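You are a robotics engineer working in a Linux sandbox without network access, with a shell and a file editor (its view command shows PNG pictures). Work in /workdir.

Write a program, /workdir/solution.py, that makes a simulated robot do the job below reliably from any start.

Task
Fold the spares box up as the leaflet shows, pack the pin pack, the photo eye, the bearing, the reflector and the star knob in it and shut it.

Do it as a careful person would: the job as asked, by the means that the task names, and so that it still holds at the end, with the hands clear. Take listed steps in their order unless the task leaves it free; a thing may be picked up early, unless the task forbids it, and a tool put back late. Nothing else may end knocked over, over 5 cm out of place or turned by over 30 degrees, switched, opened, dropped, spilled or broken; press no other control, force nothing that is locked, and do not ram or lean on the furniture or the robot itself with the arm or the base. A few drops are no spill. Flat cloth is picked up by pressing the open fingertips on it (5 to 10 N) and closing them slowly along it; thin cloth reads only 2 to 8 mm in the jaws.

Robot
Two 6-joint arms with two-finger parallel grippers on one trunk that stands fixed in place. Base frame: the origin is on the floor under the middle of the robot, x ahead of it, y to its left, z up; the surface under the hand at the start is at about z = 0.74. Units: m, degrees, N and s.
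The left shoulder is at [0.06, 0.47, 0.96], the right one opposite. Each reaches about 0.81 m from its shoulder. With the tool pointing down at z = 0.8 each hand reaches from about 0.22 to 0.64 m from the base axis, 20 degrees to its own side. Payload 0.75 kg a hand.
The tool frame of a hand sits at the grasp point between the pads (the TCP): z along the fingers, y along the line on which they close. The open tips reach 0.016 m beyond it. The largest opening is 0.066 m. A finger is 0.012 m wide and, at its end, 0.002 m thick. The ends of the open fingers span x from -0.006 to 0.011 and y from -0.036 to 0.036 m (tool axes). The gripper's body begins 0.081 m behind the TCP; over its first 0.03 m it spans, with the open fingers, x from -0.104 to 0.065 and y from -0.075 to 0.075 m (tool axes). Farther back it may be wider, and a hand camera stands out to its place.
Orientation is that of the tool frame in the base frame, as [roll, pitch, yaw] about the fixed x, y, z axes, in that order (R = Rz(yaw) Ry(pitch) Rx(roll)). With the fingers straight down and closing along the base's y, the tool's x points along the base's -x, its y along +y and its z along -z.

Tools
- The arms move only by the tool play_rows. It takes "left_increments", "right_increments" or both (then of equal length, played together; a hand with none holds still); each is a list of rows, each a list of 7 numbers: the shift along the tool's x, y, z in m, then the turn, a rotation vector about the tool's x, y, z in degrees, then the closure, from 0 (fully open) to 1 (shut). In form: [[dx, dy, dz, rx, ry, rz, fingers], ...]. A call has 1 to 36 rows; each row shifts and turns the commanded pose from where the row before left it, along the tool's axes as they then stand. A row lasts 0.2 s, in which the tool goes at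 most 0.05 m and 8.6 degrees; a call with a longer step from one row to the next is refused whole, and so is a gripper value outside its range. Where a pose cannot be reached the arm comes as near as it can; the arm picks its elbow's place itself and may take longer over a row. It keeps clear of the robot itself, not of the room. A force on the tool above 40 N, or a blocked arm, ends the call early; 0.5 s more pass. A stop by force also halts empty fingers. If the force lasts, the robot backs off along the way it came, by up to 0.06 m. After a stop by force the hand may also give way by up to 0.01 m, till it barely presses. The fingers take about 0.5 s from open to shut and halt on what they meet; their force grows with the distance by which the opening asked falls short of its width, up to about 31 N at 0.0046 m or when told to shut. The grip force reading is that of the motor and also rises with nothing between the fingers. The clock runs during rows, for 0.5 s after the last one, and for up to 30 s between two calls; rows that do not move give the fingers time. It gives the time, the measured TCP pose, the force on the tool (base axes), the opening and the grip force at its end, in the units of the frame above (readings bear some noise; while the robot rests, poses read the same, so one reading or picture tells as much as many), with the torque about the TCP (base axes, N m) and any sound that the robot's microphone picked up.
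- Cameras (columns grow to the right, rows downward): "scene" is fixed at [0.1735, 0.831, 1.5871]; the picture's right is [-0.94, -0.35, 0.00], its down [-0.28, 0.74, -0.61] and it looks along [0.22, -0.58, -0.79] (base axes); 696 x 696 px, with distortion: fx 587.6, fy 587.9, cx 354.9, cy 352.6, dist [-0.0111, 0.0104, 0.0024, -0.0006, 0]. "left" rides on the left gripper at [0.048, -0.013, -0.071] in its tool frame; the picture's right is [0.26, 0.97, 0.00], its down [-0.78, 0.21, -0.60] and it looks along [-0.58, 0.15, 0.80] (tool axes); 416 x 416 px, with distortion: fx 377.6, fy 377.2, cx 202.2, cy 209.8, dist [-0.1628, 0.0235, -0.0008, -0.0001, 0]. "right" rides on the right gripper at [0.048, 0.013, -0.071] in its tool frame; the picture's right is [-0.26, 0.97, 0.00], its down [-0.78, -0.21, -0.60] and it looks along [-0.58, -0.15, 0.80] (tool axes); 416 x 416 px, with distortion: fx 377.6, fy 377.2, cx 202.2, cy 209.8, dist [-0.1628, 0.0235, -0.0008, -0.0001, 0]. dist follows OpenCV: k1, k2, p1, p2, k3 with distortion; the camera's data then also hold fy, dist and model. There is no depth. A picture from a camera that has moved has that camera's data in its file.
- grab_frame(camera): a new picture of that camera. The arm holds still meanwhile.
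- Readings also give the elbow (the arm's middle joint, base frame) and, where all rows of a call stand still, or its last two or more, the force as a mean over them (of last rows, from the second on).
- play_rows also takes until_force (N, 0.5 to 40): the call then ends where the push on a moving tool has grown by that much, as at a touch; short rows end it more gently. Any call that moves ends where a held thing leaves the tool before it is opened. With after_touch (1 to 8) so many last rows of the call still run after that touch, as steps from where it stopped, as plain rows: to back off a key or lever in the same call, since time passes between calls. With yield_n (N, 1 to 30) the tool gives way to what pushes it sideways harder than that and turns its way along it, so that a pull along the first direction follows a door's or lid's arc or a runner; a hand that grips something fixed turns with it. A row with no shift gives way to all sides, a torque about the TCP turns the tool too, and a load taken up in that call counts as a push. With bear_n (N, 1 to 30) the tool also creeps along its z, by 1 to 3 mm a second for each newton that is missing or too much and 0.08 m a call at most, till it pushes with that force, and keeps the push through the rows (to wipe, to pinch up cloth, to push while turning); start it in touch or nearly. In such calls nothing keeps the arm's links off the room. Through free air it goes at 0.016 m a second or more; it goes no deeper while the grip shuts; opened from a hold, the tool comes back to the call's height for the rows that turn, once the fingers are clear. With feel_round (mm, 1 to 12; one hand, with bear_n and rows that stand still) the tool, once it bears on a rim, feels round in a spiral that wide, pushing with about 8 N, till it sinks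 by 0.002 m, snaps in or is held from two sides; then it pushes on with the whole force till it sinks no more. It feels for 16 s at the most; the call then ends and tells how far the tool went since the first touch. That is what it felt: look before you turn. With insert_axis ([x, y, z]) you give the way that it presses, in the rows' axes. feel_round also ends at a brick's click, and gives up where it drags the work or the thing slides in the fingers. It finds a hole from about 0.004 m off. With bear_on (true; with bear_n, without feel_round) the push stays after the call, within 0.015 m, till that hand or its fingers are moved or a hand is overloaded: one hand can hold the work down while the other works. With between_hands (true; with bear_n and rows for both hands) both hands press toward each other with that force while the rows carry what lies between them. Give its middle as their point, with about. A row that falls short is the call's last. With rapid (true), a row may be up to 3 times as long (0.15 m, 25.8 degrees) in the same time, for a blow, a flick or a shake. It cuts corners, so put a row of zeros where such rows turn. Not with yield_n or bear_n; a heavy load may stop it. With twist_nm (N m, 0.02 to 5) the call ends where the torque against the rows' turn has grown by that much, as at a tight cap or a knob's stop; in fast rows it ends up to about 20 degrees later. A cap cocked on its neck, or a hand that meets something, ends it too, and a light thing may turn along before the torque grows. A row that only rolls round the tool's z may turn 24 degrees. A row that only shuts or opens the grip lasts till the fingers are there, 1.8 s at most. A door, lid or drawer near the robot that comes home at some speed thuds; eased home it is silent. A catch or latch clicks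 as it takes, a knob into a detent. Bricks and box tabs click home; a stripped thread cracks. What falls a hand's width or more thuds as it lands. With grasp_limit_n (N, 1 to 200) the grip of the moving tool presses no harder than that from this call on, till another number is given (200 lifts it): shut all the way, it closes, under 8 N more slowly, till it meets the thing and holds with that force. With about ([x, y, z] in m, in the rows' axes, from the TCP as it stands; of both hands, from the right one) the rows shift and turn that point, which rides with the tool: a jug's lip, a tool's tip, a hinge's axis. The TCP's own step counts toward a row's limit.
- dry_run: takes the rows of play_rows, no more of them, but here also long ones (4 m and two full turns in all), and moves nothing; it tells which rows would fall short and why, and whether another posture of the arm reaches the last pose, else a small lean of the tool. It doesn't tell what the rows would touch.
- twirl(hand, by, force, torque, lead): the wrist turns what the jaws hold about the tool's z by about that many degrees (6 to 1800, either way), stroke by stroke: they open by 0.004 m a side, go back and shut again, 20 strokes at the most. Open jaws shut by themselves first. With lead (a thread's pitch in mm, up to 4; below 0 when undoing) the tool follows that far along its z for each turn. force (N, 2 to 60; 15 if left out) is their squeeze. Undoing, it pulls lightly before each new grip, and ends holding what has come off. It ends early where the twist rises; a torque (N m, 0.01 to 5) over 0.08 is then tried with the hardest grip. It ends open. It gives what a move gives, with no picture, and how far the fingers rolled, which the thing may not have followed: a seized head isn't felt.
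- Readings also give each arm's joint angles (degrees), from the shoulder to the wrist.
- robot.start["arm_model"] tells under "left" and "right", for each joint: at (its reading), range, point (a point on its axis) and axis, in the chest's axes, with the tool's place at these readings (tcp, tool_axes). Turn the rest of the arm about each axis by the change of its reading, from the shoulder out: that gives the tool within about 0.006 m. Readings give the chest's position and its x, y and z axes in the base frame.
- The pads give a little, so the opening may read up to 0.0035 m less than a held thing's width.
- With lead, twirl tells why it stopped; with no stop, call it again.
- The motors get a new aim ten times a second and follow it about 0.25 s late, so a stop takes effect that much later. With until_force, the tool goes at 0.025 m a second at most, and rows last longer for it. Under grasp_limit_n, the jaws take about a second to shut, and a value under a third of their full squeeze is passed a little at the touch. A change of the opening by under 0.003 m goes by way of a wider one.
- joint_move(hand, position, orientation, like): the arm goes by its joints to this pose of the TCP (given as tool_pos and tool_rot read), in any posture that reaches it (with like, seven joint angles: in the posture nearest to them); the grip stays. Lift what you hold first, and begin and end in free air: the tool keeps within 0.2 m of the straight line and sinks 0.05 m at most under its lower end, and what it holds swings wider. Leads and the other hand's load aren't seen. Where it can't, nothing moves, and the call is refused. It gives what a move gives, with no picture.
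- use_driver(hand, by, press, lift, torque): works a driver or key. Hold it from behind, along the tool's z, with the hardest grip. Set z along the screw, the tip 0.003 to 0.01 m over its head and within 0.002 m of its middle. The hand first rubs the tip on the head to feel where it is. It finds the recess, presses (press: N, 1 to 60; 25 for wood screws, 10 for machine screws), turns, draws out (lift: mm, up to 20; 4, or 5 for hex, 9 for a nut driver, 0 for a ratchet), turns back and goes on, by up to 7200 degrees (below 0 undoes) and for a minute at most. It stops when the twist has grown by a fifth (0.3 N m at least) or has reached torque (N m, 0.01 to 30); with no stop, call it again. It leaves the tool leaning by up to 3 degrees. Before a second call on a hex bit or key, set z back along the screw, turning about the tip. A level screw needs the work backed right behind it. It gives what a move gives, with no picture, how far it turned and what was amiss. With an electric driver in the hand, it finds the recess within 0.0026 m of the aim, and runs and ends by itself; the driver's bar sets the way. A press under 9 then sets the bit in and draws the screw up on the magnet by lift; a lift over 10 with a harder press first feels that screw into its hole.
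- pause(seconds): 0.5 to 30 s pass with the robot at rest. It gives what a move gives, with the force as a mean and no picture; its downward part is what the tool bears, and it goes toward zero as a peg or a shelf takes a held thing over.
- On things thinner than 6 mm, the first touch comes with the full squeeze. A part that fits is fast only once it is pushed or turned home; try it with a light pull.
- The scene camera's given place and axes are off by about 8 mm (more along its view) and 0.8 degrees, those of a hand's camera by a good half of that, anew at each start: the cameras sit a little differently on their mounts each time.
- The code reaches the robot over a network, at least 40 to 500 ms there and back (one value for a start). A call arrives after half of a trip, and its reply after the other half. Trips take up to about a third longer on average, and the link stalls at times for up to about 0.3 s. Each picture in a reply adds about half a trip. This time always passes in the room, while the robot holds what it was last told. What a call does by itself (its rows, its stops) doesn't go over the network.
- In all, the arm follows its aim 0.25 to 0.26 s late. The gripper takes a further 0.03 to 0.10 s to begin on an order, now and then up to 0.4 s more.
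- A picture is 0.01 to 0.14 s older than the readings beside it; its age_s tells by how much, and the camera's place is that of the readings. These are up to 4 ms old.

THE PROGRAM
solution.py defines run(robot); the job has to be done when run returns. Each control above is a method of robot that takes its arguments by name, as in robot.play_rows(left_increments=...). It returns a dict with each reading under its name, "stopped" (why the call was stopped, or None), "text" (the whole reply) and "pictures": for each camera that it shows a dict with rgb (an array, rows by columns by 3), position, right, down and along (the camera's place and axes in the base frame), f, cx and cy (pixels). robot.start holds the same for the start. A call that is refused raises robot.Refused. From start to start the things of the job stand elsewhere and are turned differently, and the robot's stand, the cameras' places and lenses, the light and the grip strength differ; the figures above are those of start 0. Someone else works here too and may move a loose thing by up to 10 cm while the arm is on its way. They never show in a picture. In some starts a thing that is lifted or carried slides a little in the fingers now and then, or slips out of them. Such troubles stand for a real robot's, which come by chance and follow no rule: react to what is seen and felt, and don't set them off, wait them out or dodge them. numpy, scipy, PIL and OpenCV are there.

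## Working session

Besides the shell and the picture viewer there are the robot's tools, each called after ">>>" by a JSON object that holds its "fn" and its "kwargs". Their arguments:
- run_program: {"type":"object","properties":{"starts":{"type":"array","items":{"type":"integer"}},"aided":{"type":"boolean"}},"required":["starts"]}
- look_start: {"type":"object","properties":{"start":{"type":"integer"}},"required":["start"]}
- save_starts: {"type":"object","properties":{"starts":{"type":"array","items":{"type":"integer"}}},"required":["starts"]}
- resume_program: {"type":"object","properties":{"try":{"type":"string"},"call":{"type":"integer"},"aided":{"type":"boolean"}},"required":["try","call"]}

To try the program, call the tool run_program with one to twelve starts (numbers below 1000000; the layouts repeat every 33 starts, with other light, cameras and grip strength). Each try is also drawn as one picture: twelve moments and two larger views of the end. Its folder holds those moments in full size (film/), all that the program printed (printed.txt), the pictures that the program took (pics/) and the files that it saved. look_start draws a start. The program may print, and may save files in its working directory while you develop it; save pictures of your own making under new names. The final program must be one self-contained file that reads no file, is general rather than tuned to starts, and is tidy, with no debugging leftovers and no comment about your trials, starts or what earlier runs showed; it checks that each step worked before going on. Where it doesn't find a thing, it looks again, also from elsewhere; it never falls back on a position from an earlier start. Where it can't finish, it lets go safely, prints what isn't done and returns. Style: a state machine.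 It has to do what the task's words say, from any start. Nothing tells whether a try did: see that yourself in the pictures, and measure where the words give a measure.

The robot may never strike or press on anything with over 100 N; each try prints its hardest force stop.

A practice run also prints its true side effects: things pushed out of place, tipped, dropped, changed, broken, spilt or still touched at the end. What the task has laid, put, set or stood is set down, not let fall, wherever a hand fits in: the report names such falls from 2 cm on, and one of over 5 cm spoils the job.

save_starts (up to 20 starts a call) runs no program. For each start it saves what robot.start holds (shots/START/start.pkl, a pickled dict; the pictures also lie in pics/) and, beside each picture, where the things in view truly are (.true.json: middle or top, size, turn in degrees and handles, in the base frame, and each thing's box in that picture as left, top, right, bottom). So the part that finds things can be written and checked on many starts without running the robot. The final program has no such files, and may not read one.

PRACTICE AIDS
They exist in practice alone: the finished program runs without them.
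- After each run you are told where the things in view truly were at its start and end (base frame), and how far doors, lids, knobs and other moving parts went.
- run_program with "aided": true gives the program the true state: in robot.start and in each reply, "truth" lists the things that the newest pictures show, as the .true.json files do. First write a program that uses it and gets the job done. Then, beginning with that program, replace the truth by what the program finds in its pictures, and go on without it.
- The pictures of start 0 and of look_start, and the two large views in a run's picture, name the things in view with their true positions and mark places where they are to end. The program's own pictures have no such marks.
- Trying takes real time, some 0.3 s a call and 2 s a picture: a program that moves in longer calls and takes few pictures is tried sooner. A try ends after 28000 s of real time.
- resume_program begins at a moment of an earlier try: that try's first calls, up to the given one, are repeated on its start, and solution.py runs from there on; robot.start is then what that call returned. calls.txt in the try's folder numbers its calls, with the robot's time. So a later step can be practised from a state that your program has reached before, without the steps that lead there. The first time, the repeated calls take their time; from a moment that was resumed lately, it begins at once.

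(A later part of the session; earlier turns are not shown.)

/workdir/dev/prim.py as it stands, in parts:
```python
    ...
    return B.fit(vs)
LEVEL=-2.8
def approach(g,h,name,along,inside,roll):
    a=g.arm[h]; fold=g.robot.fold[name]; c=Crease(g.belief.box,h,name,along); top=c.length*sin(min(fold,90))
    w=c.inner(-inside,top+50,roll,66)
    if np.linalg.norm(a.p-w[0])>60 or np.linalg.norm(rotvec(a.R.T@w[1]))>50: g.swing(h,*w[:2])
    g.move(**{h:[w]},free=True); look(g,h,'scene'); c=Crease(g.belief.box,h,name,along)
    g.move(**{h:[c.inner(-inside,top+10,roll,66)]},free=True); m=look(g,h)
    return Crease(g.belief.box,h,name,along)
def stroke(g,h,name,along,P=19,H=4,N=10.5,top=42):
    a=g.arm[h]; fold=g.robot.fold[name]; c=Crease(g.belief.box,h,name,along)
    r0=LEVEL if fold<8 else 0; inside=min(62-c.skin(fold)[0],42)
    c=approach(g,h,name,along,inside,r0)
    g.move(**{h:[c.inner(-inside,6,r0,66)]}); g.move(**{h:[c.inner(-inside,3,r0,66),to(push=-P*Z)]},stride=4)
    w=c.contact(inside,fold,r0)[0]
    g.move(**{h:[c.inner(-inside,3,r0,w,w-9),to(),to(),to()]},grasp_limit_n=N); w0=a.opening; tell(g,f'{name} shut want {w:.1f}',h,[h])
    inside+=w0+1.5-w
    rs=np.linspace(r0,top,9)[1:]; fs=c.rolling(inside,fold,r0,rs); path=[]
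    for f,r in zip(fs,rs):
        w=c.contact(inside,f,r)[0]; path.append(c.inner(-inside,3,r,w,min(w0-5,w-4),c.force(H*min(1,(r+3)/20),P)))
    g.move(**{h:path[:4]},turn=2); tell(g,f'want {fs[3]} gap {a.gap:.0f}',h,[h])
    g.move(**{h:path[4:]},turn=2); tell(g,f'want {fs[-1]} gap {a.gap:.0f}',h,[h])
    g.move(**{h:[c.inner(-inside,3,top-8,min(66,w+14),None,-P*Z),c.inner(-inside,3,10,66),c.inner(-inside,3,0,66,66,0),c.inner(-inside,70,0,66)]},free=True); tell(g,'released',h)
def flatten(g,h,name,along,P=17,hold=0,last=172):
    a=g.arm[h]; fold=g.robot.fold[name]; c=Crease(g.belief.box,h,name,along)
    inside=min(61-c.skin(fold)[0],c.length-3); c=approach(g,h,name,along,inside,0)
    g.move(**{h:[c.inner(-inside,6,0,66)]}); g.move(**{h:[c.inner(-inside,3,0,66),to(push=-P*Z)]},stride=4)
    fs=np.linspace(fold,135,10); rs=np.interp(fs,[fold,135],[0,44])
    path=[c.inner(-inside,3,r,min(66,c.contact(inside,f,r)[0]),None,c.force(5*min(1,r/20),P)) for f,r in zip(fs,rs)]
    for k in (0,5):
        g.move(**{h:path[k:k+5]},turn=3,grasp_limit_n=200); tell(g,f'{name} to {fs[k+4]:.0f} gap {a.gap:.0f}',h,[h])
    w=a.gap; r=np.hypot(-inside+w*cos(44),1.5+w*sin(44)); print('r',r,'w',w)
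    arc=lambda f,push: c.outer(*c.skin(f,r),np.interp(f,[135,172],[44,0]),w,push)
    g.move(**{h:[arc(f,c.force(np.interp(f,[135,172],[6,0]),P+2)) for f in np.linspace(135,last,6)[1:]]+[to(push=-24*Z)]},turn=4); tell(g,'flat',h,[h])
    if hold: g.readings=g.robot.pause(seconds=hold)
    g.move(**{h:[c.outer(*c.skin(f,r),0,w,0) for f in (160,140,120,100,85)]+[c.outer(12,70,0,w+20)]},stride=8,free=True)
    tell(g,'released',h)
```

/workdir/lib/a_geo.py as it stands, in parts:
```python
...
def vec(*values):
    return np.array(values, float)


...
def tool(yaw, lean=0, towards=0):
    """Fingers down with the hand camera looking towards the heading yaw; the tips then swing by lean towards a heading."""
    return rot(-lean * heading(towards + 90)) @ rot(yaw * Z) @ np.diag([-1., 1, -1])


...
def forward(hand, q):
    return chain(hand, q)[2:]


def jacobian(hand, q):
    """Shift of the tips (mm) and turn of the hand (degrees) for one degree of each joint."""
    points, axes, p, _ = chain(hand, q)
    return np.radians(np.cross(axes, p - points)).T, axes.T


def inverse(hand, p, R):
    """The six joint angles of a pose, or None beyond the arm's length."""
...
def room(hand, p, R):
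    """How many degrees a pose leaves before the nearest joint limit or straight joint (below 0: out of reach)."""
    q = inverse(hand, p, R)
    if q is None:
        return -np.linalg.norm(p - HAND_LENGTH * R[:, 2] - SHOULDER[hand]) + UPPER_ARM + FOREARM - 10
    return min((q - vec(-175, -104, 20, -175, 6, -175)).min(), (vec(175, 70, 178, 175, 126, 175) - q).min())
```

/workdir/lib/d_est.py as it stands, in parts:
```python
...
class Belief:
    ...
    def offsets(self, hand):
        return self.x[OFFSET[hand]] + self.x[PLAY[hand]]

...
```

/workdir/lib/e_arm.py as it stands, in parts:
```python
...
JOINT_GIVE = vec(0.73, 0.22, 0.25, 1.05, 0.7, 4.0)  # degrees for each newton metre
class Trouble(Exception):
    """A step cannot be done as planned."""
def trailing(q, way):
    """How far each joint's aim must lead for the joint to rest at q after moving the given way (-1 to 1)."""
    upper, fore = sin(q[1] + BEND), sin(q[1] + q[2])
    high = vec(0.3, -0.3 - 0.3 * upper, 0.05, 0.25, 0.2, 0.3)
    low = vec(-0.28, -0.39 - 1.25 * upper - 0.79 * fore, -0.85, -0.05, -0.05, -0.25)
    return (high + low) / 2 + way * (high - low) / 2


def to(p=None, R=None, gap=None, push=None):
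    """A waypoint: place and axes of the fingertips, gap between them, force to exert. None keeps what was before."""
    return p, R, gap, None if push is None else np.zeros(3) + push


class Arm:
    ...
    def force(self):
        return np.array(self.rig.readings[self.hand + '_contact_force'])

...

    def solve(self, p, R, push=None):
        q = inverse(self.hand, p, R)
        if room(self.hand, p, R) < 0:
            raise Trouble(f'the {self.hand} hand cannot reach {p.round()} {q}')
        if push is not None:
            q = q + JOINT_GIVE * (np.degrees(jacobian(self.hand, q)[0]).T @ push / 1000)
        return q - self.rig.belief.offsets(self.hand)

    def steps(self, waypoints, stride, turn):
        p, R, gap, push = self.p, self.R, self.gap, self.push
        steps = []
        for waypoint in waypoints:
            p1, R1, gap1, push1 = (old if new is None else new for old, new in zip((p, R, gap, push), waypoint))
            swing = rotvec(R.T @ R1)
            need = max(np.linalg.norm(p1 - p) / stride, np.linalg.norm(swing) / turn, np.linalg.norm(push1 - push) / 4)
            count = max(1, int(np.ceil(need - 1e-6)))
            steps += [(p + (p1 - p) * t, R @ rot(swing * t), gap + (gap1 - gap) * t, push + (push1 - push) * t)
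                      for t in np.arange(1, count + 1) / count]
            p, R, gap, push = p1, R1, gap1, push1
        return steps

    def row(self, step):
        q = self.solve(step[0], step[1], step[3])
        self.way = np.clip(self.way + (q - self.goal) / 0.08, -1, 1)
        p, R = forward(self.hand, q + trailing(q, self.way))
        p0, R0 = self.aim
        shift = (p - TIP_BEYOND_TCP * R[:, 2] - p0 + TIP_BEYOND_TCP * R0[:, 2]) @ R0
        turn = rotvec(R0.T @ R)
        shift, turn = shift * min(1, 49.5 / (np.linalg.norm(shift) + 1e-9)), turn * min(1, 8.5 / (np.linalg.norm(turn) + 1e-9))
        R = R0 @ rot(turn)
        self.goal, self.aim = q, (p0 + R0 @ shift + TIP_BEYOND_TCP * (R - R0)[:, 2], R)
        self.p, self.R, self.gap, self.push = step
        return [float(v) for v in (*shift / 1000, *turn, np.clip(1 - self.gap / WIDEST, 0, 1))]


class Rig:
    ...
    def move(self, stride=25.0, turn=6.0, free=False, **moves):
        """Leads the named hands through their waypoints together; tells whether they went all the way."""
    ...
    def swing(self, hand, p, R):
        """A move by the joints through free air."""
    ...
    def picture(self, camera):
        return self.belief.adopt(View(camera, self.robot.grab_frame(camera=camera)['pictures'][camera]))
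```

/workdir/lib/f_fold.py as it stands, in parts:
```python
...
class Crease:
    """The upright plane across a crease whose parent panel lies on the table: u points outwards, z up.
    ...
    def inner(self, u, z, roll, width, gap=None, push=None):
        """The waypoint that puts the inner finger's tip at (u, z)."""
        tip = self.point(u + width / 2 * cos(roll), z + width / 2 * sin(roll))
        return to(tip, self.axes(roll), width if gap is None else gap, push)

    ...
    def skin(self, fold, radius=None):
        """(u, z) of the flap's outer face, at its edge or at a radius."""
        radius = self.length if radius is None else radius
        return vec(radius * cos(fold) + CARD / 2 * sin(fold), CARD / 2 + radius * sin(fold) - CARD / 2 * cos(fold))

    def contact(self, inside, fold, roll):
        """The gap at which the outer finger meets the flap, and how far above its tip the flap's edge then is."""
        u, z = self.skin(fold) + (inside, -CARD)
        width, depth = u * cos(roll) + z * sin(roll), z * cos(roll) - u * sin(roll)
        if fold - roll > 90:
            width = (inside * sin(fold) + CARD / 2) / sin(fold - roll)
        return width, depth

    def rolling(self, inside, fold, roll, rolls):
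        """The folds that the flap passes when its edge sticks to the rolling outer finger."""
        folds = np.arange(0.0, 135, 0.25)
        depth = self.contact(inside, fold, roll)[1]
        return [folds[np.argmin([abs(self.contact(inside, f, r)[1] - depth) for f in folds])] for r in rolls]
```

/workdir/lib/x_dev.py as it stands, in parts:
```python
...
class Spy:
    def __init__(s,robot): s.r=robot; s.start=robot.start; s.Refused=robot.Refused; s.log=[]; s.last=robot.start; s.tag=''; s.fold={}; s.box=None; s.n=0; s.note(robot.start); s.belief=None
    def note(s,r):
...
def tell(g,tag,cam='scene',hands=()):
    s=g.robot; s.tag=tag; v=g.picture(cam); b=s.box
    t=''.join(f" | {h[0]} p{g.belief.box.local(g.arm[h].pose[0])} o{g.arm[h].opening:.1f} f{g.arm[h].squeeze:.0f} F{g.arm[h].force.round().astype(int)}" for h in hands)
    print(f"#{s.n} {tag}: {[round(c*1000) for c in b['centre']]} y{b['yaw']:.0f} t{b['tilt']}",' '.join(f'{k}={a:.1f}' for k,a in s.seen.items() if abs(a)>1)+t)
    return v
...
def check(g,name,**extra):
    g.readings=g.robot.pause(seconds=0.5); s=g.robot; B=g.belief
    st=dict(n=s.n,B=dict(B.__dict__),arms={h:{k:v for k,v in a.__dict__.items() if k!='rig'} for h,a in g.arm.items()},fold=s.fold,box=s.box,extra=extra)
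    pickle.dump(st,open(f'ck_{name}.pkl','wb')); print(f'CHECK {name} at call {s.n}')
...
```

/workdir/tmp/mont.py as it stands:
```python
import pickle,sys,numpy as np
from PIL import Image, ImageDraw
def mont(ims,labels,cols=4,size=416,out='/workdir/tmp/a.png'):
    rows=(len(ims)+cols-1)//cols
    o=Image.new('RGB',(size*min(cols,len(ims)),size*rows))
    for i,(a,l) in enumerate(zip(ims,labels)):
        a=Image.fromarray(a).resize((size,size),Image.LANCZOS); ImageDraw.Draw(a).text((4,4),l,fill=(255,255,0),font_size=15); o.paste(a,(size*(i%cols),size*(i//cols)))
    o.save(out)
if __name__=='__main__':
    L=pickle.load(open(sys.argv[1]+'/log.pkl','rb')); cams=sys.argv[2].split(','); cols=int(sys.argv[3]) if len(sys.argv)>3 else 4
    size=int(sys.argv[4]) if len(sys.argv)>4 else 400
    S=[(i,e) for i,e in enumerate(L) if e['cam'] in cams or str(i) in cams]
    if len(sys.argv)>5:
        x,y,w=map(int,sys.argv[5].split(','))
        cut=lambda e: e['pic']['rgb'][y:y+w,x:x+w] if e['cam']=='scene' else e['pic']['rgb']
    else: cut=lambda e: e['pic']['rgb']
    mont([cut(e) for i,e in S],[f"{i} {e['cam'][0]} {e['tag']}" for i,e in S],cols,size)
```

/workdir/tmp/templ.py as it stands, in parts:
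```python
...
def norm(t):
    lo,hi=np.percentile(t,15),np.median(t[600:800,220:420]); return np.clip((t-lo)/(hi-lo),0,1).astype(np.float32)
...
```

View /workdir/tmp/a.png

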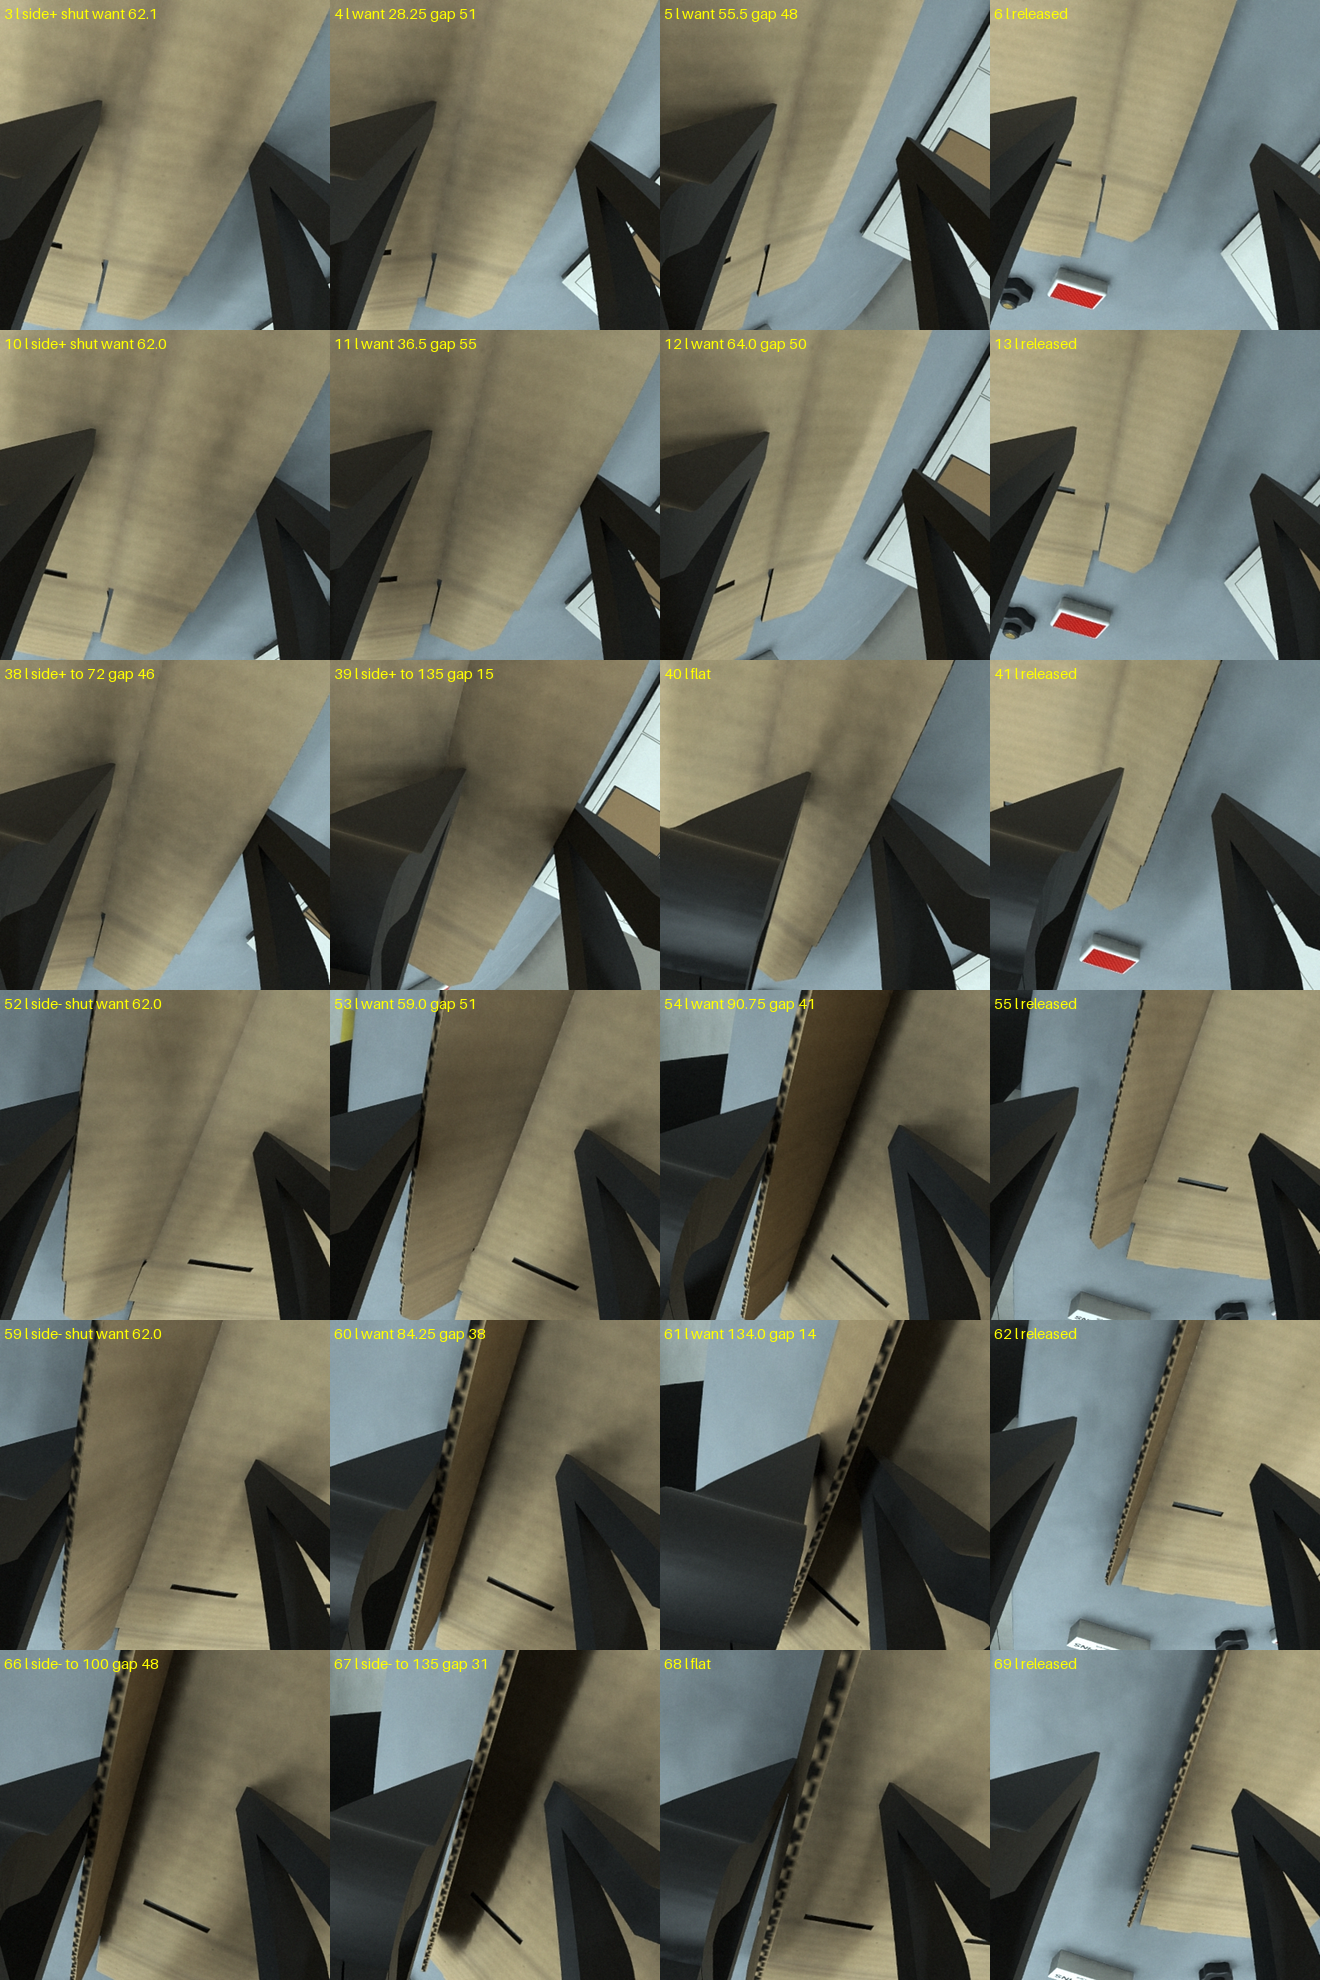

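```bash
cd /workdir; python - <<'E'
s=open('lib/e_arm.py').read()
old=s[s.index("    def solve(self"):s.index("    def steps(self")]
new='''    def solve(self, p, R):
        if room(self.hand, p, R) < 0:
            raise Trouble(f'the {self.hand} hand cannot reach {p.round()}')
        return inverse(self.hand, p, R) - self.rig.belief.offsets(self.hand)

'''
s=s.replace(old,new)
old=s[s.index("        q = self.solve(step[0], step[1], step[3])"):s.index("        p0, R0 = self.aim")]
new='''        q = self.solve(*step[:2])
        load = np.degrees(jacobian(self.hand, q)[0]).T @ step[3] / 1000
        loaded = min(1, np.linalg.norm(step[3]) / 8)
        self.way = np.clip(self.way + (q - self.goal) / 0.08, -1, 1)
        way = (1 - loaded) * self.way + loaded * 0.6 * np.clip(load / 2, -1, 1)
        p, R = forward(self.hand, q + JOINT_GIVE * load + trailing(q, way))
'''
s=s.replace(old,new)
open('lib/e_arm.py','w').write(s)
s=open('dev/prim.py').read()
s=s[:s.index('def flatten')]+'''def flatten(g,h,name,along,P=21,hold=0,last=172):
    a=g.arm[h]; fold=g.robot.fold[name]; c=Crease(g.belief.box,h,name,along)
    inside=min(62-c.skin(fold)[0],c.length+4); c=approach(g,h,name,along,inside,0)
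    g.move(**{h:[c.inner(-inside,6,0,66)]}); g.move(**{h:[c.inner(-inside,3,0,66),to(push=-P*Z)]},stride=4)
    fs=np.linspace(fold,last,15); rs=np.interp(fs,[fold,115,150,172],[0,40,40,15])
    path=[c.inner(-inside,3,r,min(66,c.contact(inside,f,r)[0]),None,c.force(np.interp(f,[fold,100,135,160],[0,4,4,0]),P)) for f,r in zip(fs,rs)]
    for k in (0,5,10):
        g.move(**{h:path[k:k+5]},turn=3,grasp_limit_n=200); tell(g,f'{name} to {fs[k+4]:.0f} gap {a.gap:.0f}',h,[h])
    if hold: g.readings=g.robot.pause(seconds=hold)
    g.move(**{h:[c.inner(-inside,3,r,min(66,c.contact(inside,f,r)[0]),None,-P*Z) for f,r in ((140,28),(110,20),(85,5))]+[c.inner(-inside,3,0,66,66,0),c.inner(-inside,70,0,66)]},free=True)
    tell(g,'released',h)
def crease(g,h,name,along=0,**kw):
    for k in range(5):
        if g.robot.fold[name]>(58 if name[0]=='s' else 48): return flatten(g,h,name,along,**kw)
        stroke(g,h,name,along)
'''
s=s.replace("    rs=np.linspace(r0,top,9)[1:]; fs=c.rolling(inside,fold,r0,rs); path=[]\n","    rs=np.linspace(r0,top,9)[1:]; fs=c.rolling(inside,fold,r0,rs) if fold<32 else np.linspace(fold,135,9)[1:]; path=[]\n")
s=s.replace("min(w0-5,w-4),","min(w0-5,w-np.interp(f-r,[45,70],[4,0])),")
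open('dev/prim.py','w').write(s)
E
cat > dev/e13.py <<'E'
def main(g):
    for name in ('side+','flap','wing+','wing-','side-'):
        crease(g,'left',name); check(g,name)
E
./mk e13.py 026_start24/ck_cal
```

```text
(no output)
```

>>> {"fn": "resume_program", "kwargs": {"try": "026_start24", "call": 8, "aided": true}}

```text
start 24: the program crashed; ended at 99 s after 77 calls; force stops 0; side effects: none; picture: runs/029_start24/film.png
truly, at the start (base frame, m): spares box middle [0.425, 0.226, 0.741], turned 3.0 degrees; pin pack middle [0.324, -0.062, 0.751], turned 164.0 degrees; spares box inside top [0.425, 0.228, 0.743], turned 3.0 degrees; photo eye middle [0.321, -0.162, 0.75], turned -130.0 degrees; bearing middle [0.546, -0.243, 0.748], turned 52.0 degrees; reflector middle [0.521, 0.012, 0.748], turned 169.0 degrees; star knob middle [0.459, -0.023, 0.752], turned 1.0 degrees; spares box left side middle [0.316, 0.221, 0.741], turned to 0.0 degrees (shut 90.0, open 0.0); spares box left front ear middle [0.32, 0.117, 0.741], turned to -0.0 degrees (shut 90.0, open 0.0); spares box front wall middle [0.429, 0.124, 0.741], turned to -0.0 degrees (shut 90.0, open 0.0); spares box wall top middle [0.43, 0.099, 0.741], turned to -0.0 degrees (shut 90.0, open 0.0); spares box left back ear middle [0.311, 0.322, 0.741], turned to 0.0 degrees (shut 90.0, open 0.0); spares box back wall middle [0.42, 0.328, 0.741], turned to -0.0 degrees (shut 90.0, open 0.0); spares box inner wall middle [0.432, 0.073, 0.741], turned to 0.0 degrees (shut 90.0, open 0.0); spares box right side middle [0.534, 0.231, 0.741], turned to 0.0 degrees (shut 90.0, open 0.0); spares box right front ear middle [0.538, 0.127, 0.741], turned to -0.0 degrees (shut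 90.0, open 0.0)
truly, at the end (base frame, m): spares box middle [0.39, 0.232, 0.741], turned -1.0 degrees; pin pack middle [0.324, -0.062, 0.751], turned 164.0 degrees; spares box inside top [0.39, 0.233, 0.743], turned -1.0 degrees; photo eye middle [0.321, -0.162, 0.75], turned -130.0 degrees; bearing middle [0.546, -0.243, 0.748], turned 52.0 degrees; reflector middle [0.521, 0.012, 0.748], turned 169.0 degrees; star knob middle [0.459, -0.023, 0.752], turned 1.0 degrees; spares box right side middle [0.48, 0.23, 0.764], turned to 80.8 degrees (shut 90.0, open 0.0); spares box right back ear middle [0.485, 0.331, 0.763], turned to -7.9 degrees (shut 90.0, open 0.0); spares box right front ear middle [0.482, 0.126, 0.763], turned to -7.7 degrees (shut 90.0, open 0.0); spares box front wall middle [0.389, 0.13, 0.742], turned to 0.6 degrees (shut 90.0, open 0.0); spares box back wall middle [0.392, 0.333, 0.742], turned to 0.0 degrees (shut 90.0, open 0.0); spares box wall top middle [0.388, 0.104, 0.742], turned to -0.0 degrees (shut 90.0, open 0.0); spares box inner wall middle [0.388, 0.078, 0.742], turned to -0.0 degrees (shut 90.0, open 0.0); spares box left side middle [0.281, 0.233, 0.742], turned to 0.2 degrees (shut 90.0, open 0.0); spares box right lid wing middle [0.493, 0.431, 0.742], turned to 0.1 degrees (shut 90.0, open 0.0)
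truly, parts that move: spares box left side turns from 90 (shut) to 0 (open) degrees: 0 at the start, 0 to 0.2 on the way, 0.2 at the end; spares box left front ear turns from 90 (shut) to 0 (open) degrees: -0 at the start, -0 to -0 on the way, -0 at the end; spares box front wall turns from 90 (shut) to 0 (open) degrees: -0 at the start, -0 to 0.6 on the way, 0.6 at the end; spares box wall top turns from 90 (shut) to 0 (open) degrees: -0 at the start, -0 to -0 on the way, -0 at the end; spares box left back ear turns from 90 (shut) to 0 (open) degrees: 0 at the start, 0 to 0.1 on the way, 0.1 at the end; spares box back wall turns from 90 (shut) to 0 (open) degrees: -0 at the start, -0 to 0.2 on the way, 0 at the end; spares box inner wall turns from 90 (shut) to 0 (open) degrees: 0 at the start, 0 to 0 on the way, -0 at the end; spares box right side turns from 90 (shut) to 0 (open) degrees: 0 at the start, 0 to 147.1 on the way, 80.8 at the end
104.5   1.2   2. ] o54.2 f5 F[10 -5 18]
#20 want 27.5 gap 49: [426, 226, 741] y3 t0 side+=25.9 | l p[100.7   0.9  12.2] o52.0 f11 F[ 8 -3 23]
#22 want 54.0 gap 47: [427, 226, 741] y3 t0 side+=11.1 | l p[91.5  0.9 18.5] o45.1 f0 F[ 0  2 23]
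#24 released: [426, 226, 741] y3 t0 side+=11.1
#33 side+ shut want 62.0: [426, 226, 741] y3 t0 side+=11.4 | l p[99.6 -1.4  3.1] o58.5 f9 F[ 8 -4 20]
#35 want 39.25 gap 53: [426, 226, 741] y3 t0 side+=39.5 | l p[96.1 -1.5 13.6] o55.4 f5 F[ 8 -2 23]
  MSG#36 stopped in row 12 (left hand): the held thing left the tool; the commanded pose is now the measured one
#37 want 66.5 gap 48: [415, 229, 741] y1 t0 side+=27.9 | l p[90.1 -1.9 20.6] o48.1 f0 F[-2  1  5]
#39 released: [408, 231, 741] y1 t0 side+=27.9
#48 side+ shut want 62.0: [408, 231, 741] y1 t0 side+=27.8 | l p[94.1 -0.2  2.9] o59.2 f8 F[ 1 -1 20]
#50 want 59.5 gap 50: [408, 231, 741] y1 t0 side+=61.5 | l p[88.5 -0.2 12.6] o51.7 f3 F[ 7 -3 23]
#52 want 90.75 gap 41: [408, 231, 741] y1 t0 side+=87.4 | l p[81.7 -1.1 17.8] o41.8 f0 F[ 3  2 22]
#54 released: [405, 232, 741] y1 t0 side+=43.6
#63 side+ shut want 62.0: [405, 232, 741] y1 t0 side+=47.3 | l p[85.8 -0.   2.7] o54.2 f3 F[ 4 -2 21]
#65 want 89.30000000000001 gap 38: [405, 232, 741] y1 t0 side+=88.8 | l p[76.9 -0.3 10.4] o38.8 f0 F[ 2  0 29]
#67 want 135.0 gap 17: [407, 231, 741] y1 t0 side+=134.4 | l p[67.6 -1.6  9.2] o17.2 f2 F[-3  3 27]
#69 released: [405, 231, 741] y0 t0 side+=68.2
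#78 side+ to 98 gap 54: [406, 231, 741] y0 t0 side+=94.5 | l p[66.   0.2 14.9] o52.4 f0 F[ 2  2 23]
#80 side+ to 135 gap 33: [407, 231, 741] y0 t0 side+=130.7 | l p[54.8  0.  13.2] o30.9 f0 F[ 1  3 26]
#82 side+ to 172 gap 19: [407, 231, 741] y0 t0 side+=147.1 back ear+=-23.9 front ear+=-23.7 | l p[55.2 -0.5 13.8] o20.2 f4 F[-7  6 27]
#84 released: [390, 232, 741] y-1 t0 side+=80.8 back ear+=-7.9 front ear+=-7.7
CHECK side+ at call 85
Traceback (most recent call last):
  File "solution.py", line 779, in run
    try: main(g)
         ~~~~^^^
  File "solution.py", line 829, in main
    crease(g,'left',name); check(g,name)
    ~~~~~~^^^^^^^^^^^^^^^
  File "solution.py", line 825, in crease
    if g.robot.fold[name]>(58 if name[0]=='s' else 48): return flatten(g,h,name,along,**kw)
       ~~~~~~~~~~~~^^^^^^
KeyError: 'flap'
```

```bash
cd /workdir; sed -i 's/s.fold={}; s.box=None/s.fold=dict.fromkeys(CREASES,0.0); s.box=None/; s/spy.fold,spy.box,spy.n=st\[.fold.\],/spy.fold,spy.box,spy.n={**dict.fromkeys(CREASES,0.0),**st["fold"]},/' lib/x_dev.py
sed -i 's/np.interp(f-r,\[45,70\],\[4,0\])/np.interp(f-r,[40,65],[4+r\/8,0])/' dev/prim.py
cat > dev/e13.py <<'E'
def main(g):
    for name in ('flap','wing+','wing-','side-'):
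        crease(g,'left',name,last=150 if name[0]=='s' else 172,hold=10); check(g,name)
E
./mk e13.py 029_start24/ck_side+
```

```text
(no output)
```

>>> {"fn": "resume_program", "kwargs": {"try": "029_start24", "call": 85, "aided": true}}

```text
start 24: the program crashed; ended at 177 s after 60 calls; force stops 0; side effects: spares lid is still touched; spares right dust is still touched; picture: runs/030_start24/film.png
truly, at the start (base frame, m): spares box middle [0.425, 0.226, 0.741], turned 3.0 degrees; pin pack middle [0.324, -0.062, 0.751], turned 164.0 degrees; spares box inside top [0.425, 0.228, 0.743], turned 3.0 degrees; photo eye middle [0.321, -0.162, 0.75], turned -130.0 degrees; bearing middle [0.546, -0.243, 0.748], turned 52.0 degrees; reflector middle [0.521, 0.012, 0.748], turned 169.0 degrees; star knob middle [0.459, -0.023, 0.752], turned 1.0 degrees; spares box left side middle [0.316, 0.221, 0.741], turned to 0.0 degrees (shut 90.0, open 0.0); spares box left front ear middle [0.32, 0.117, 0.741], turned to -0.0 degrees (shut 90.0, open 0.0); spares box front wall middle [0.429, 0.124, 0.741], turned to -0.0 degrees (shut 90.0, open 0.0); spares box wall top middle [0.43, 0.099, 0.741], turned to -0.0 degrees (shut 90.0, open 0.0); spares box left back ear middle [0.311, 0.322, 0.741], turned to 0.0 degrees (shut 90.0, open 0.0); spares box back wall middle [0.42, 0.328, 0.741], turned to -0.0 degrees (shut 90.0, open 0.0); spares box inner wall middle [0.432, 0.073, 0.741], turned to 0.0 degrees (shut 90.0, open 0.0); spares box right side middle [0.534, 0.231, 0.741], turned to 0.0 degrees (shut 90.0, open 0.0); spares box right front ear middle [0.538, 0.127, 0.741], turned to -0.0 degrees (shut 90.0, open 0.0)
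truly, at the end (base frame, m): spares box middle [0.393, 0.233, 0.742], turned -1.0 degrees; pin pack middle [0.324, -0.062, 0.751], turned 164.0 degrees; spares box inside top [0.393, 0.234, 0.743], turned -1.0 degrees; photo eye middle [0.321, -0.162, 0.75], turned -130.0 degrees; bearing middle [0.546, -0.243, 0.748], turned 52.0 degrees; reflector middle [0.521, 0.012, 0.748], turned 169.0 degrees; star knob middle [0.459, -0.023, 0.752], turned 1.0 degrees; spares box right lid wing middle [0.493, 0.432, 0.751], turned to 32.5 degrees (shut 90.0, open 0.0); spares box lid middle [0.396, 0.431, 0.741], turned to 0.1 degrees (shut 90.0, open 0.0); spares box right back ear middle [0.488, 0.332, 0.763], turned to -7.8 degrees (shut 90.0, open 0.0); spares box lid flap middle [0.397, 0.502, 0.759], turned to 100.6 degrees (shut 90.0, open 0.0); spares box back wall middle [0.395, 0.335, 0.741], turned to -0.2 degrees (shut 90.0, open 0.0); spares box left lid wing middle [0.297, 0.435, 0.742], turned to 0.4 degrees (shut 90.0, open 0.0); spares box right side middle [0.483, 0.231, 0.764], turned to 80.6 degrees (shut 90.0, open 0.0); spares box left back ear middle [0.286, 0.336, 0.742], turned to 0.2 degrees (shut 90.0, open 0.0); spares box left side middle [0.284, 0.235, 0.742], turned to 0.2 degrees (shut 90.0, open 0.0)
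truly, parts that move: spares box left side turns from 90 (shut) to 0 (open) degrees: 0 at the start, 0 to 0.2 on the way, 0.2 at the end; spares box left front ear turns from 90 (shut) to 0 (open) degrees: -0 at the start, -0 to -0 on the way, -0 at the end; spares box front wall turns from 90 (shut) to 0 (open) degrees: -0 at the start, -0 to 0.6 on the way, 0.6 at the end; spares box wall top turns from 90 (shut) to 0 (open) degrees: -0 at the start, -0 to -0 on the way, -0 at the end; spares box left back ear turns from 90 (shut) to 0 (open) degrees: 0 at the start, 0 to 0.2 on the way, 0.2 at the end; spares box back wall turns from 90 (shut) to 0 (open) degrees: -0 at the start, -0.2 to 0.2 on the way, -0.2 at the end; spares box inner wall turns from 90 (shut) to 0 (open) degrees: 0 at the start, 0 to 0 on the way, -0 at the end; spares box right side turns from 90 (shut) to 0 (open) degrees: 0 at the start, 0 to 147.1 on the way, 80.6 at the end
| l p[  0.9 281.2  12.3] o51.2 f9 F[-1  7 22]
#99 want 66.0 gap 39: [391, 234, 742] y-1 t0 flap=64.3 side+=80.7 | l p[  0.9 273.9  19.2] o44.7 f9 F[-4  9 24]
#101 released: [391, 232, 742] y-1 t0 flap=29.2 side+=80.7
#110 flap shut want 62.0: [391, 232, 742] y-1 t0 flap=29.3 back ear+=-7.9 side+=80.7 | l p[  1.  274.9   3.4] o58.3 f10 F[ 4  1 25]
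#112 want 67.75 gap 46: [391, 232, 742] y-1 t0 flap=69.5 back ear+=-7.9 side+=80.7 | l p[  0.7 268.3  12.5] o48.6 f0 F[-6  3 25]
#114 want 110.0 gap 34: [391, 233, 742] y-1 t0 flap=110.6 back ear+=-7.9 side+=80.7 | l p[  0.3 259.1  14.6] o30.9 f0 F[-4  4 29]
#116 released: [391, 233, 742] y-1 t0 flap=59.8 back ear+=-7.9 side+=80.7
#125 flap to 92 gap 53: [391, 233, 742] y-1 t0 flap=81.5 back ear+=-7.9 side+=80.7 | l p[ -0.6 256.8  14.4] o55.6 f0 F[-7  6 28]
#127 flap to 132 gap 32: [391, 233, 742] y-1 t0 flap=130.3 back ear+=-7.9 side+=80.7 | l p[ -0.6 243.7  13.6] o30.3 f0 F[-6  7 30]
#129 flap to 172 gap 19: [391, 233, 742] y-1 t0 flap=167.6 back ear+=-7.8 side+=80.7 | l p[  0.1 241.1   5.9] o17.3 f0 F[ 1 -1 27]
#132 released: [391, 233, 742] y-1 t0 flap=100.6 back ear+=-7.8 side+=80.7
CHECK flap at call 133
#143 wing+ shut want 62.1: [393, 233, 742] y-1 t0 back ear+=-7.8 flap=100.6 side+=80.6 | l p[ 91.6 197.8   2.6] o55.1 f7 F[ 5 -1 21]
#145 want 34.75 gap 48: [393, 233, 742] y-1 t0 wing+=32.5 back ear+=-7.8 flap=100.6 side+=80.6 | l p[ 89.2 198.   12.9] o52.4 f9 F[ 8 -1 26]
Traceback (most recent call last):
  File "solution.py", line 779, in run
    try: main(g)
         ~~~~^^^
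  File "solution.py", line 829, in main
    crease(g,'left',name,last=150 if name[0]=='s' else 172,hold=10); check(g,name)
    ~~~~~~^^^^^^^^^^^^^^^^^^^^^^^^^^^^^^^^^^^^^^^^^^^^^^^^^^^^^^^^^
  File "solution.py", line 826, in crease
    stroke(g,h,name,along)
    ~~~~~~^^^^^^^^^^^^^^^^
  File "solution.py", line 810, in stroke
    g.move(**{h:path[4:]},turn=2); tell(g,f'want {fs[-1]} gap {a.gap:.0f}',h,[h])
    ~~~~~~^^^^^^^^^^^^^^^^^^^^^^^
  File "solution.py", line 638, in move
    self.arm[hand].solve(*step[:2])
    ~~~~~~~~~~~~~~~~~~~~^^^^^^^^^^^
  File "solution.py", line 589, in solve
    raise Trouble(f'the {self.hand} hand cannot reach {p.round()}')
<run_path>.Trouble: the left hand cannot reach [480. 431.  14.]
```

```bash
cd /workdir; cut -c1-210 runs/030_start24/printed.txt | head -48
```

```text
#95 flap shut want 62.1: [391, 234, 742] y-1 t0 side+=80.7 | l p[  1.6 285.4   2.4] o55.4 f5 F[ 0  5 22]
#97 want 33.75 gap 48: [391, 234, 742] y-1 t0 flap=32.8 side+=80.7 | l p[  0.9 281.2  12.3] o51.2 f9 F[-1  7 22]
#99 want 66.0 gap 39: [391, 234, 742] y-1 t0 flap=64.3 side+=80.7 | l p[  0.9 273.9  19.2] o44.7 f9 F[-4  9 24]
#101 released: [391, 232, 742] y-1 t0 flap=29.2 side+=80.7
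#110 flap shut want 62.0: [391, 232, 742] y-1 t0 flap=29.3 back ear+=-7.9 side+=80.7 | l p[  1.  274.9   3.4] o58.3 f10 F[ 4  1 25]
#112 want 67.75 gap 46: [391, 232, 742] y-1 t0 flap=69.5 back ear+=-7.9 side+=80.7 | l p[  0.7 268.3  12.5] o48.6 f0 F[-6  3 25]
#114 want 110.0 gap 34: [391, 233, 742] y-1 t0 flap=110.6 back ear+=-7.9 side+=80.7 | l p[  0.3 259.1  14.6] o30.9 f0 F[-4  4 29]
#116 released: [391, 233, 742] y-1 t0 flap=59.8 back ear+=-7.9 side+=80.7
#125 flap to 92 gap 53: [391, 233, 742] y-1 t0 flap=81.5 back ear+=-7.9 side+=80.7 | l p[ -0.6 256.8  14.4] o55.6 f0 F[-7  6 28]
#127 flap to 132 gap 32: [391, 233, 742] y-1 t0 flap=130.3 back ear+=-7.9 side+=80.7 | l p[ -0.6 243.7  13.6] o30.3 f0 F[-6  7 30]
#129 flap to 172 gap 19: [391, 233, 742] y-1 t0 flap=167.6 back ear+=-7.8 side+=80.7 | l p[  0.1 241.1   5.9] o17.3 f0 F[ 1 -1 27]
#132 released: [391, 233, 742] y-1 t0 flap=100.6 back ear+=-7.8 side+=80.7
CHECK flap at call 133
#143 wing+ shut want 62.1: [393, 233, 742] y-1 t0 back ear+=-7.8 flap=100.6 side+=80.6 | l p[ 91.6 197.8   2.6] o55.1 f7 F[ 5 -1 21]
#145 want 34.75 gap 48: [393, 233, 742] y-1 t0 wing+=32.5 back ear+=-7.8 flap=100.6 side+=80.6 | l p[ 89.2 198.   12.9] o52.4 f9 F[ 8 -1 26]
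Traceback (most recent call last):
  File "solution.py", line 779, in run
    try: main(g)
         ~~~~^^^
  File "solution.py", line 829, in main
    crease(g,'left',name,last=150 if name[0]=='s' else 172,hold=10); check(g,name)
    ~~~~~~^^^^^^^^^^^^^^^^^^^^^^^^^^^^^^^^^^^^^^^^^^^^^^^^^^^^^^^^^
  File "solution.py", line 826, in crease
    stroke(g,h,name,along)
    ~~~~~~^^^^^^^^^^^^^^^^
  File "solution.py", line 810, in stroke
    g.move(**{h:path[4:]},turn=2); tell(g,f'want {fs[-1]} gap {a.gap:.0f}',h,[h])
    ~~~~~~^^^^^^^^^^^^^^^^^^^^^^^
  File "solution.py", line 638, in move
    self.arm[hand].solve(*step[:2])
    ~~~~~~~~~~~~~~~~~~~~^^^^^^^^^^^
  File "solution.py", line 589, in solve
    raise Trouble(f'the {self.hand} hand cannot reach {p.round()}')
<run_path>.Trouble: the left hand cannot reach [480. 431.  14.]
```

```bash
cd /workdir; python - <<'E'
import pickle
s=pickle.load(open('shots/3/start.pkl','rb'))
for h in ('left',):
    m=s['arm_model'][h]
    for k,v in m.items(): print(k,v)
print(s['text'][:1500])
E
sed -i 's/^LEVEL=-2.8/LEVEL=-1.7/' dev/prim.py
cat > dev/e14.py <<'E'
def main(g):
    g.swing('right',vec(380,-120,130),tool(0))
    # left camera looks horizontally at the right hand
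    R=tool(90,52,-90); g.swing('left',vec(380,170,200),R); print(R@vec(-0.58,0.15,0.8))
    for yaw,gap in ((0,66),(0,0),(90,0),(90,66),(45,66),(135,66)):
        g.move(right=[to(R=tool(yaw),gap=gap),to(),to(),to()],free=True); g.robot.tag=f'{yaw} {gap}'; g.picture('left'); g.picture('scene')
    g.swing('left',vec(380,200,130),tool(0))
    for yl,yr,ll in ((0,0,0),(-90,90,0),(0,0,30),(-90,90,30)):
        g.swing('left',vec(380,150,130),tool(yl,ll,-90)); g.swing('right',vec(380,-120,130),tool(yr))
        a=g.arm['right']; rows=[[*(a.R.T@vec(0,0.01,0)),0,0,0,0] for k in range(26)]
        print(yl,yr,ll,g.robot.r.dry_run(right_increments=rows)['text'][:700])
E
./mk e14.py
```

```text
at [50.52, 9.67, 0.01, 76.27, 0.09, 95.35, 50.3]
range [[-175.0, 175.0], [-104.0, 70.0], [0.0, 0.0], [2.0, 178.0], [-175.0, 175.0], [-105.0, 126.0], [-175.0, 175.0]]
point [[0.06, 0.47, -0.0481], [0.06, 0.47, 0.0], [0.06, 0.47, 0.0], [0.1294, 0.3858, 0.2857], [0.2562, 0.2318, 0.2999], [0.3197, 0.1548, 0.307], [0.318, 0.1566, 0.2022]]
axis [[0.0, 0.0, -1.0], [0.7718, 0.6359, 0.0], [0.0, 0.0, 0.0], [0.7718, 0.6359, 0.0], [-0.6343, 0.7699, -0.0708], [0.7719, 0.6358, -0.0015], [0.0155, -0.0165, 0.9997]]
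slides [False, False, False, False, False, False, False]
tcp [0.3166, 0.1581, 0.1073]
tool_axes [[-0.9999, 0.003, 0.0148], [0.0032, 0.9999, 0.0165], [-0.0147, 0.0165, -0.9998]]
time: 0.0
left_tool_pos: [0.3167, 0.1583, 1.0673]
left_tool_rot: [179.1, -0.8, 179.9]
left_contact_force: [-0.1, 0.1, -0.5]
left_wrist_torque: [-0.01, -0.03, 0.0]
left_opening: 0.066
left_finger_force: 0.1
left_joint angles: [50.5, 9.7, 0.0, 76.3, 0.1, 95.4, 50.3]
left_elbow: [0.1288, 0.3859, 1.2461]
right_tool_pos: [0.3353, -0.1089, 1.0017]
right_tool_rot: [-179.0, -0.8, -179.7]
right_contact_force: [-0.6, -0.8, -0.4]
right_wrist_torque: [0.02, 0.02, -0.01]
right_opening: 0.066
right_finger_force: 0.0
right_joint angles: [52.7, 20.2, 0.0, 73.6, 0.0, 87.5, 52.4]
right_elbow: [0.1569, -0.343, 1.2209]
chest position: [-0.0002, -0.0001, 0.9601]
chest axes: [[1.0, 0.0004, 0.0], [-0.0004, 1.0, 0.0], [0.0, 0.0, 1.0]]
```

>>> {"fn": "run_program", "kwargs": {"starts": [24], "aided": true}}

```text
start 24: the program ran to its end; ended at 37 s after 33 calls; force stops 0; side effects: none; picture: runs/031_start24/film.png
truly, at the start (base frame, m): spares box middle [0.425, 0.226, 0.741], turned 3.0 degrees; pin pack middle [0.324, -0.062, 0.751], turned 164.0 degrees; spares box inside top [0.425, 0.228, 0.743], turned 3.0 degrees; photo eye middle [0.321, -0.162, 0.75], turned -130.0 degrees; bearing middle [0.546, -0.243, 0.748], turned 52.0 degrees; reflector middle [0.521, 0.012, 0.748], turned 169.0 degrees; star knob middle [0.459, -0.023, 0.752], turned 1.0 degrees; spares box left side middle [0.316, 0.221, 0.741], turned to 0.0 degrees (shut 90.0, open 0.0); spares box left front ear middle [0.32, 0.117, 0.741], turned to -0.0 degrees (shut 90.0, open 0.0); spares box front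 wall middle [0.429, 0.124, 0.741], turned to -0.0 degrees (shut 90.0, open 0.0); spares box wall top middle [0.43, 0.099, 0.741], turned to -0.0 degrees (shut 90.0, open 0.0); spares box left back ear middle [0.311, 0.322, 0.741], turned to 0.0 degrees (shut 90.0, open 0.0); spares box back wall middle [0.42, 0.328, 0.741], turned to -0.0 degrees (shut 90.0, open 0.0); spares box inner wall middle [0.432, 0.073, 0.741], turned to 0.0 degrees (shut 90.0, open 0.0); spares box right side middle [0.534, 0.231, 0.741], turned to 0.0 degrees (shut 90.0, open 0.0); spares box right front ear middle [0.538, 0.127, 0.741], turned to -0.0 degrees (shut 90.0, open 0.0)
truly, at the end (base frame, m): spares box middle [0.425, 0.226, 0.741], turned 3.0 degrees; pin pack middle [0.324, -0.062, 0.751], turned 164.0 degrees; spares box inside top [0.425, 0.228, 0.743], turned 3.0 degrees; photo eye middle [0.321, -0.162, 0.75], turned -130.0 degrees; bearing middle [0.546, -0.243, 0.748], turned 52.0 degrees; reflector middle [0.521, 0.012, 0.748], turned 169.0 degrees; star knob middle [0.459, -0.023, 0.752], turned 1.0 degrees; spares box front wall middle [0.429, 0.124, 0.741], turned to -0.0 degrees (shut 90.0, open 0.0); spares box left front ear middle [0.32, 0.117, 0.741], turned to -0.0 degrees (shut 90.0, open 0.0); spares box wall top middle [0.43, 0.099, 0.741], turned to -0.0 degrees (shut 90.0, open 0.0); spares box left side middle [0.316, 0.221, 0.741], turned to 0.0 degrees (shut 90.0, open 0.0); spares box inner wall middle [0.432, 0.073, 0.741], turned to 0.0 degrees (shut 90.0, open 0.0); spares box right front ear middle [0.538, 0.127, 0.741], turned to -0.0 degrees (shut 90.0, open 0.0); spares box right side middle [0.534, 0.231, 0.741], turned to 0.0 degrees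 (shut 90.0, open 0.0); spares box back wall middle [0.42, 0.328, 0.741], turned to -0.0 degrees (shut 90.0, open 0.0); spares box left back ear middle [0.311, 0.322, 0.741], turned to 0.0 degrees (shut 90.0, open 0.0)
truly, parts that move: spares box left side turns from 90 (shut) to 0 (open) degrees: 0 at the start, 0 to 0 on the way, 0 at the end; spares box left front ear turns from 90 (shut) to 0 (open) degrees: -0 at the start, -0 to -0 on the way, -0 at the end; spares box front wall turns from 90 (shut) to 0 (open) degrees: -0 at the start, -0 to -0 on the way, -0 at the end; spares box wall top turns from 90 (shut) to 0 (open) degrees: -0 at the start, -0 to -0 on the way, -0 at the end; spares box left back ear turns from 90 (shut) to 0 (open) degrees: 0 at the start, 0 to 0 on the way, 0 at the end; spares box back wall turns from 90 (shut) to 0 (open) degrees: -0 at the start, -0 to -0 on the way, -0 at the end; spares box inner wall turns from 90 (shut) to 0 (open) degrees: 0 at the start, 0 to 0 on the way, 0 at the end; spares box right side turns from 90 (shut) to 0 (open) degrees: 0 at the start, 0 to 0 on the way, 0 at the end
[-0.1 -0.3 -0.9]
0 0 0 right hand would fall short: row 15, 16, 17, 18, 19, 20, 21, 22, 23, 24, 25, 26 (row 15: the arm is stretched; short by 0.003 m and 0.0 degrees; no clear posture reaches the last pose from here)
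-90 90 0 right hand would fall short: row 14, 15, 16, 17, 18, 19, 20, 21, 22, 23, 24, 25, 26 (row 14: the arm would meet the other arm; short by 0.007 m and 0.0 degrees; no clear posture reaches the last pose from here)
0 0 30 right hand would fall short: row 15, 16, 17, 18, 19, 20, 21, 22, 23, 24, 25, 26 (row 15: the arm is stretched; short by 0.003 m and 0.0 degrees; no clear posture reaches the last pose from here)
-90 90 30 right hand would fall short: row 15, 16, 17, 18, 19, 20, 21, 22, 23, 24, 25, 26 (row 15: the arm is stretched; short by 0.003 m and 0.0 degrees; no clear posture reaches the last pose from here)
```

```bash
cd /workdir; python - <<'E'
exec(open('/workdir/tmp/ld.py').read())
L=pickle.load(open('runs/031_start24/log.pkl','rb'))
ims=[];ls=[]
for e in L:
    a=e['pic']['rgb']
    if e['cam']=='scene': a=a[60:290,310:540]
    ims.append((255*(a/255.)**0.55).astype(np.uint8)); ls.append(e['tag'])
mont(ims[1::2],ls[1::2],3,460)
E
```

```text
(no output)
```

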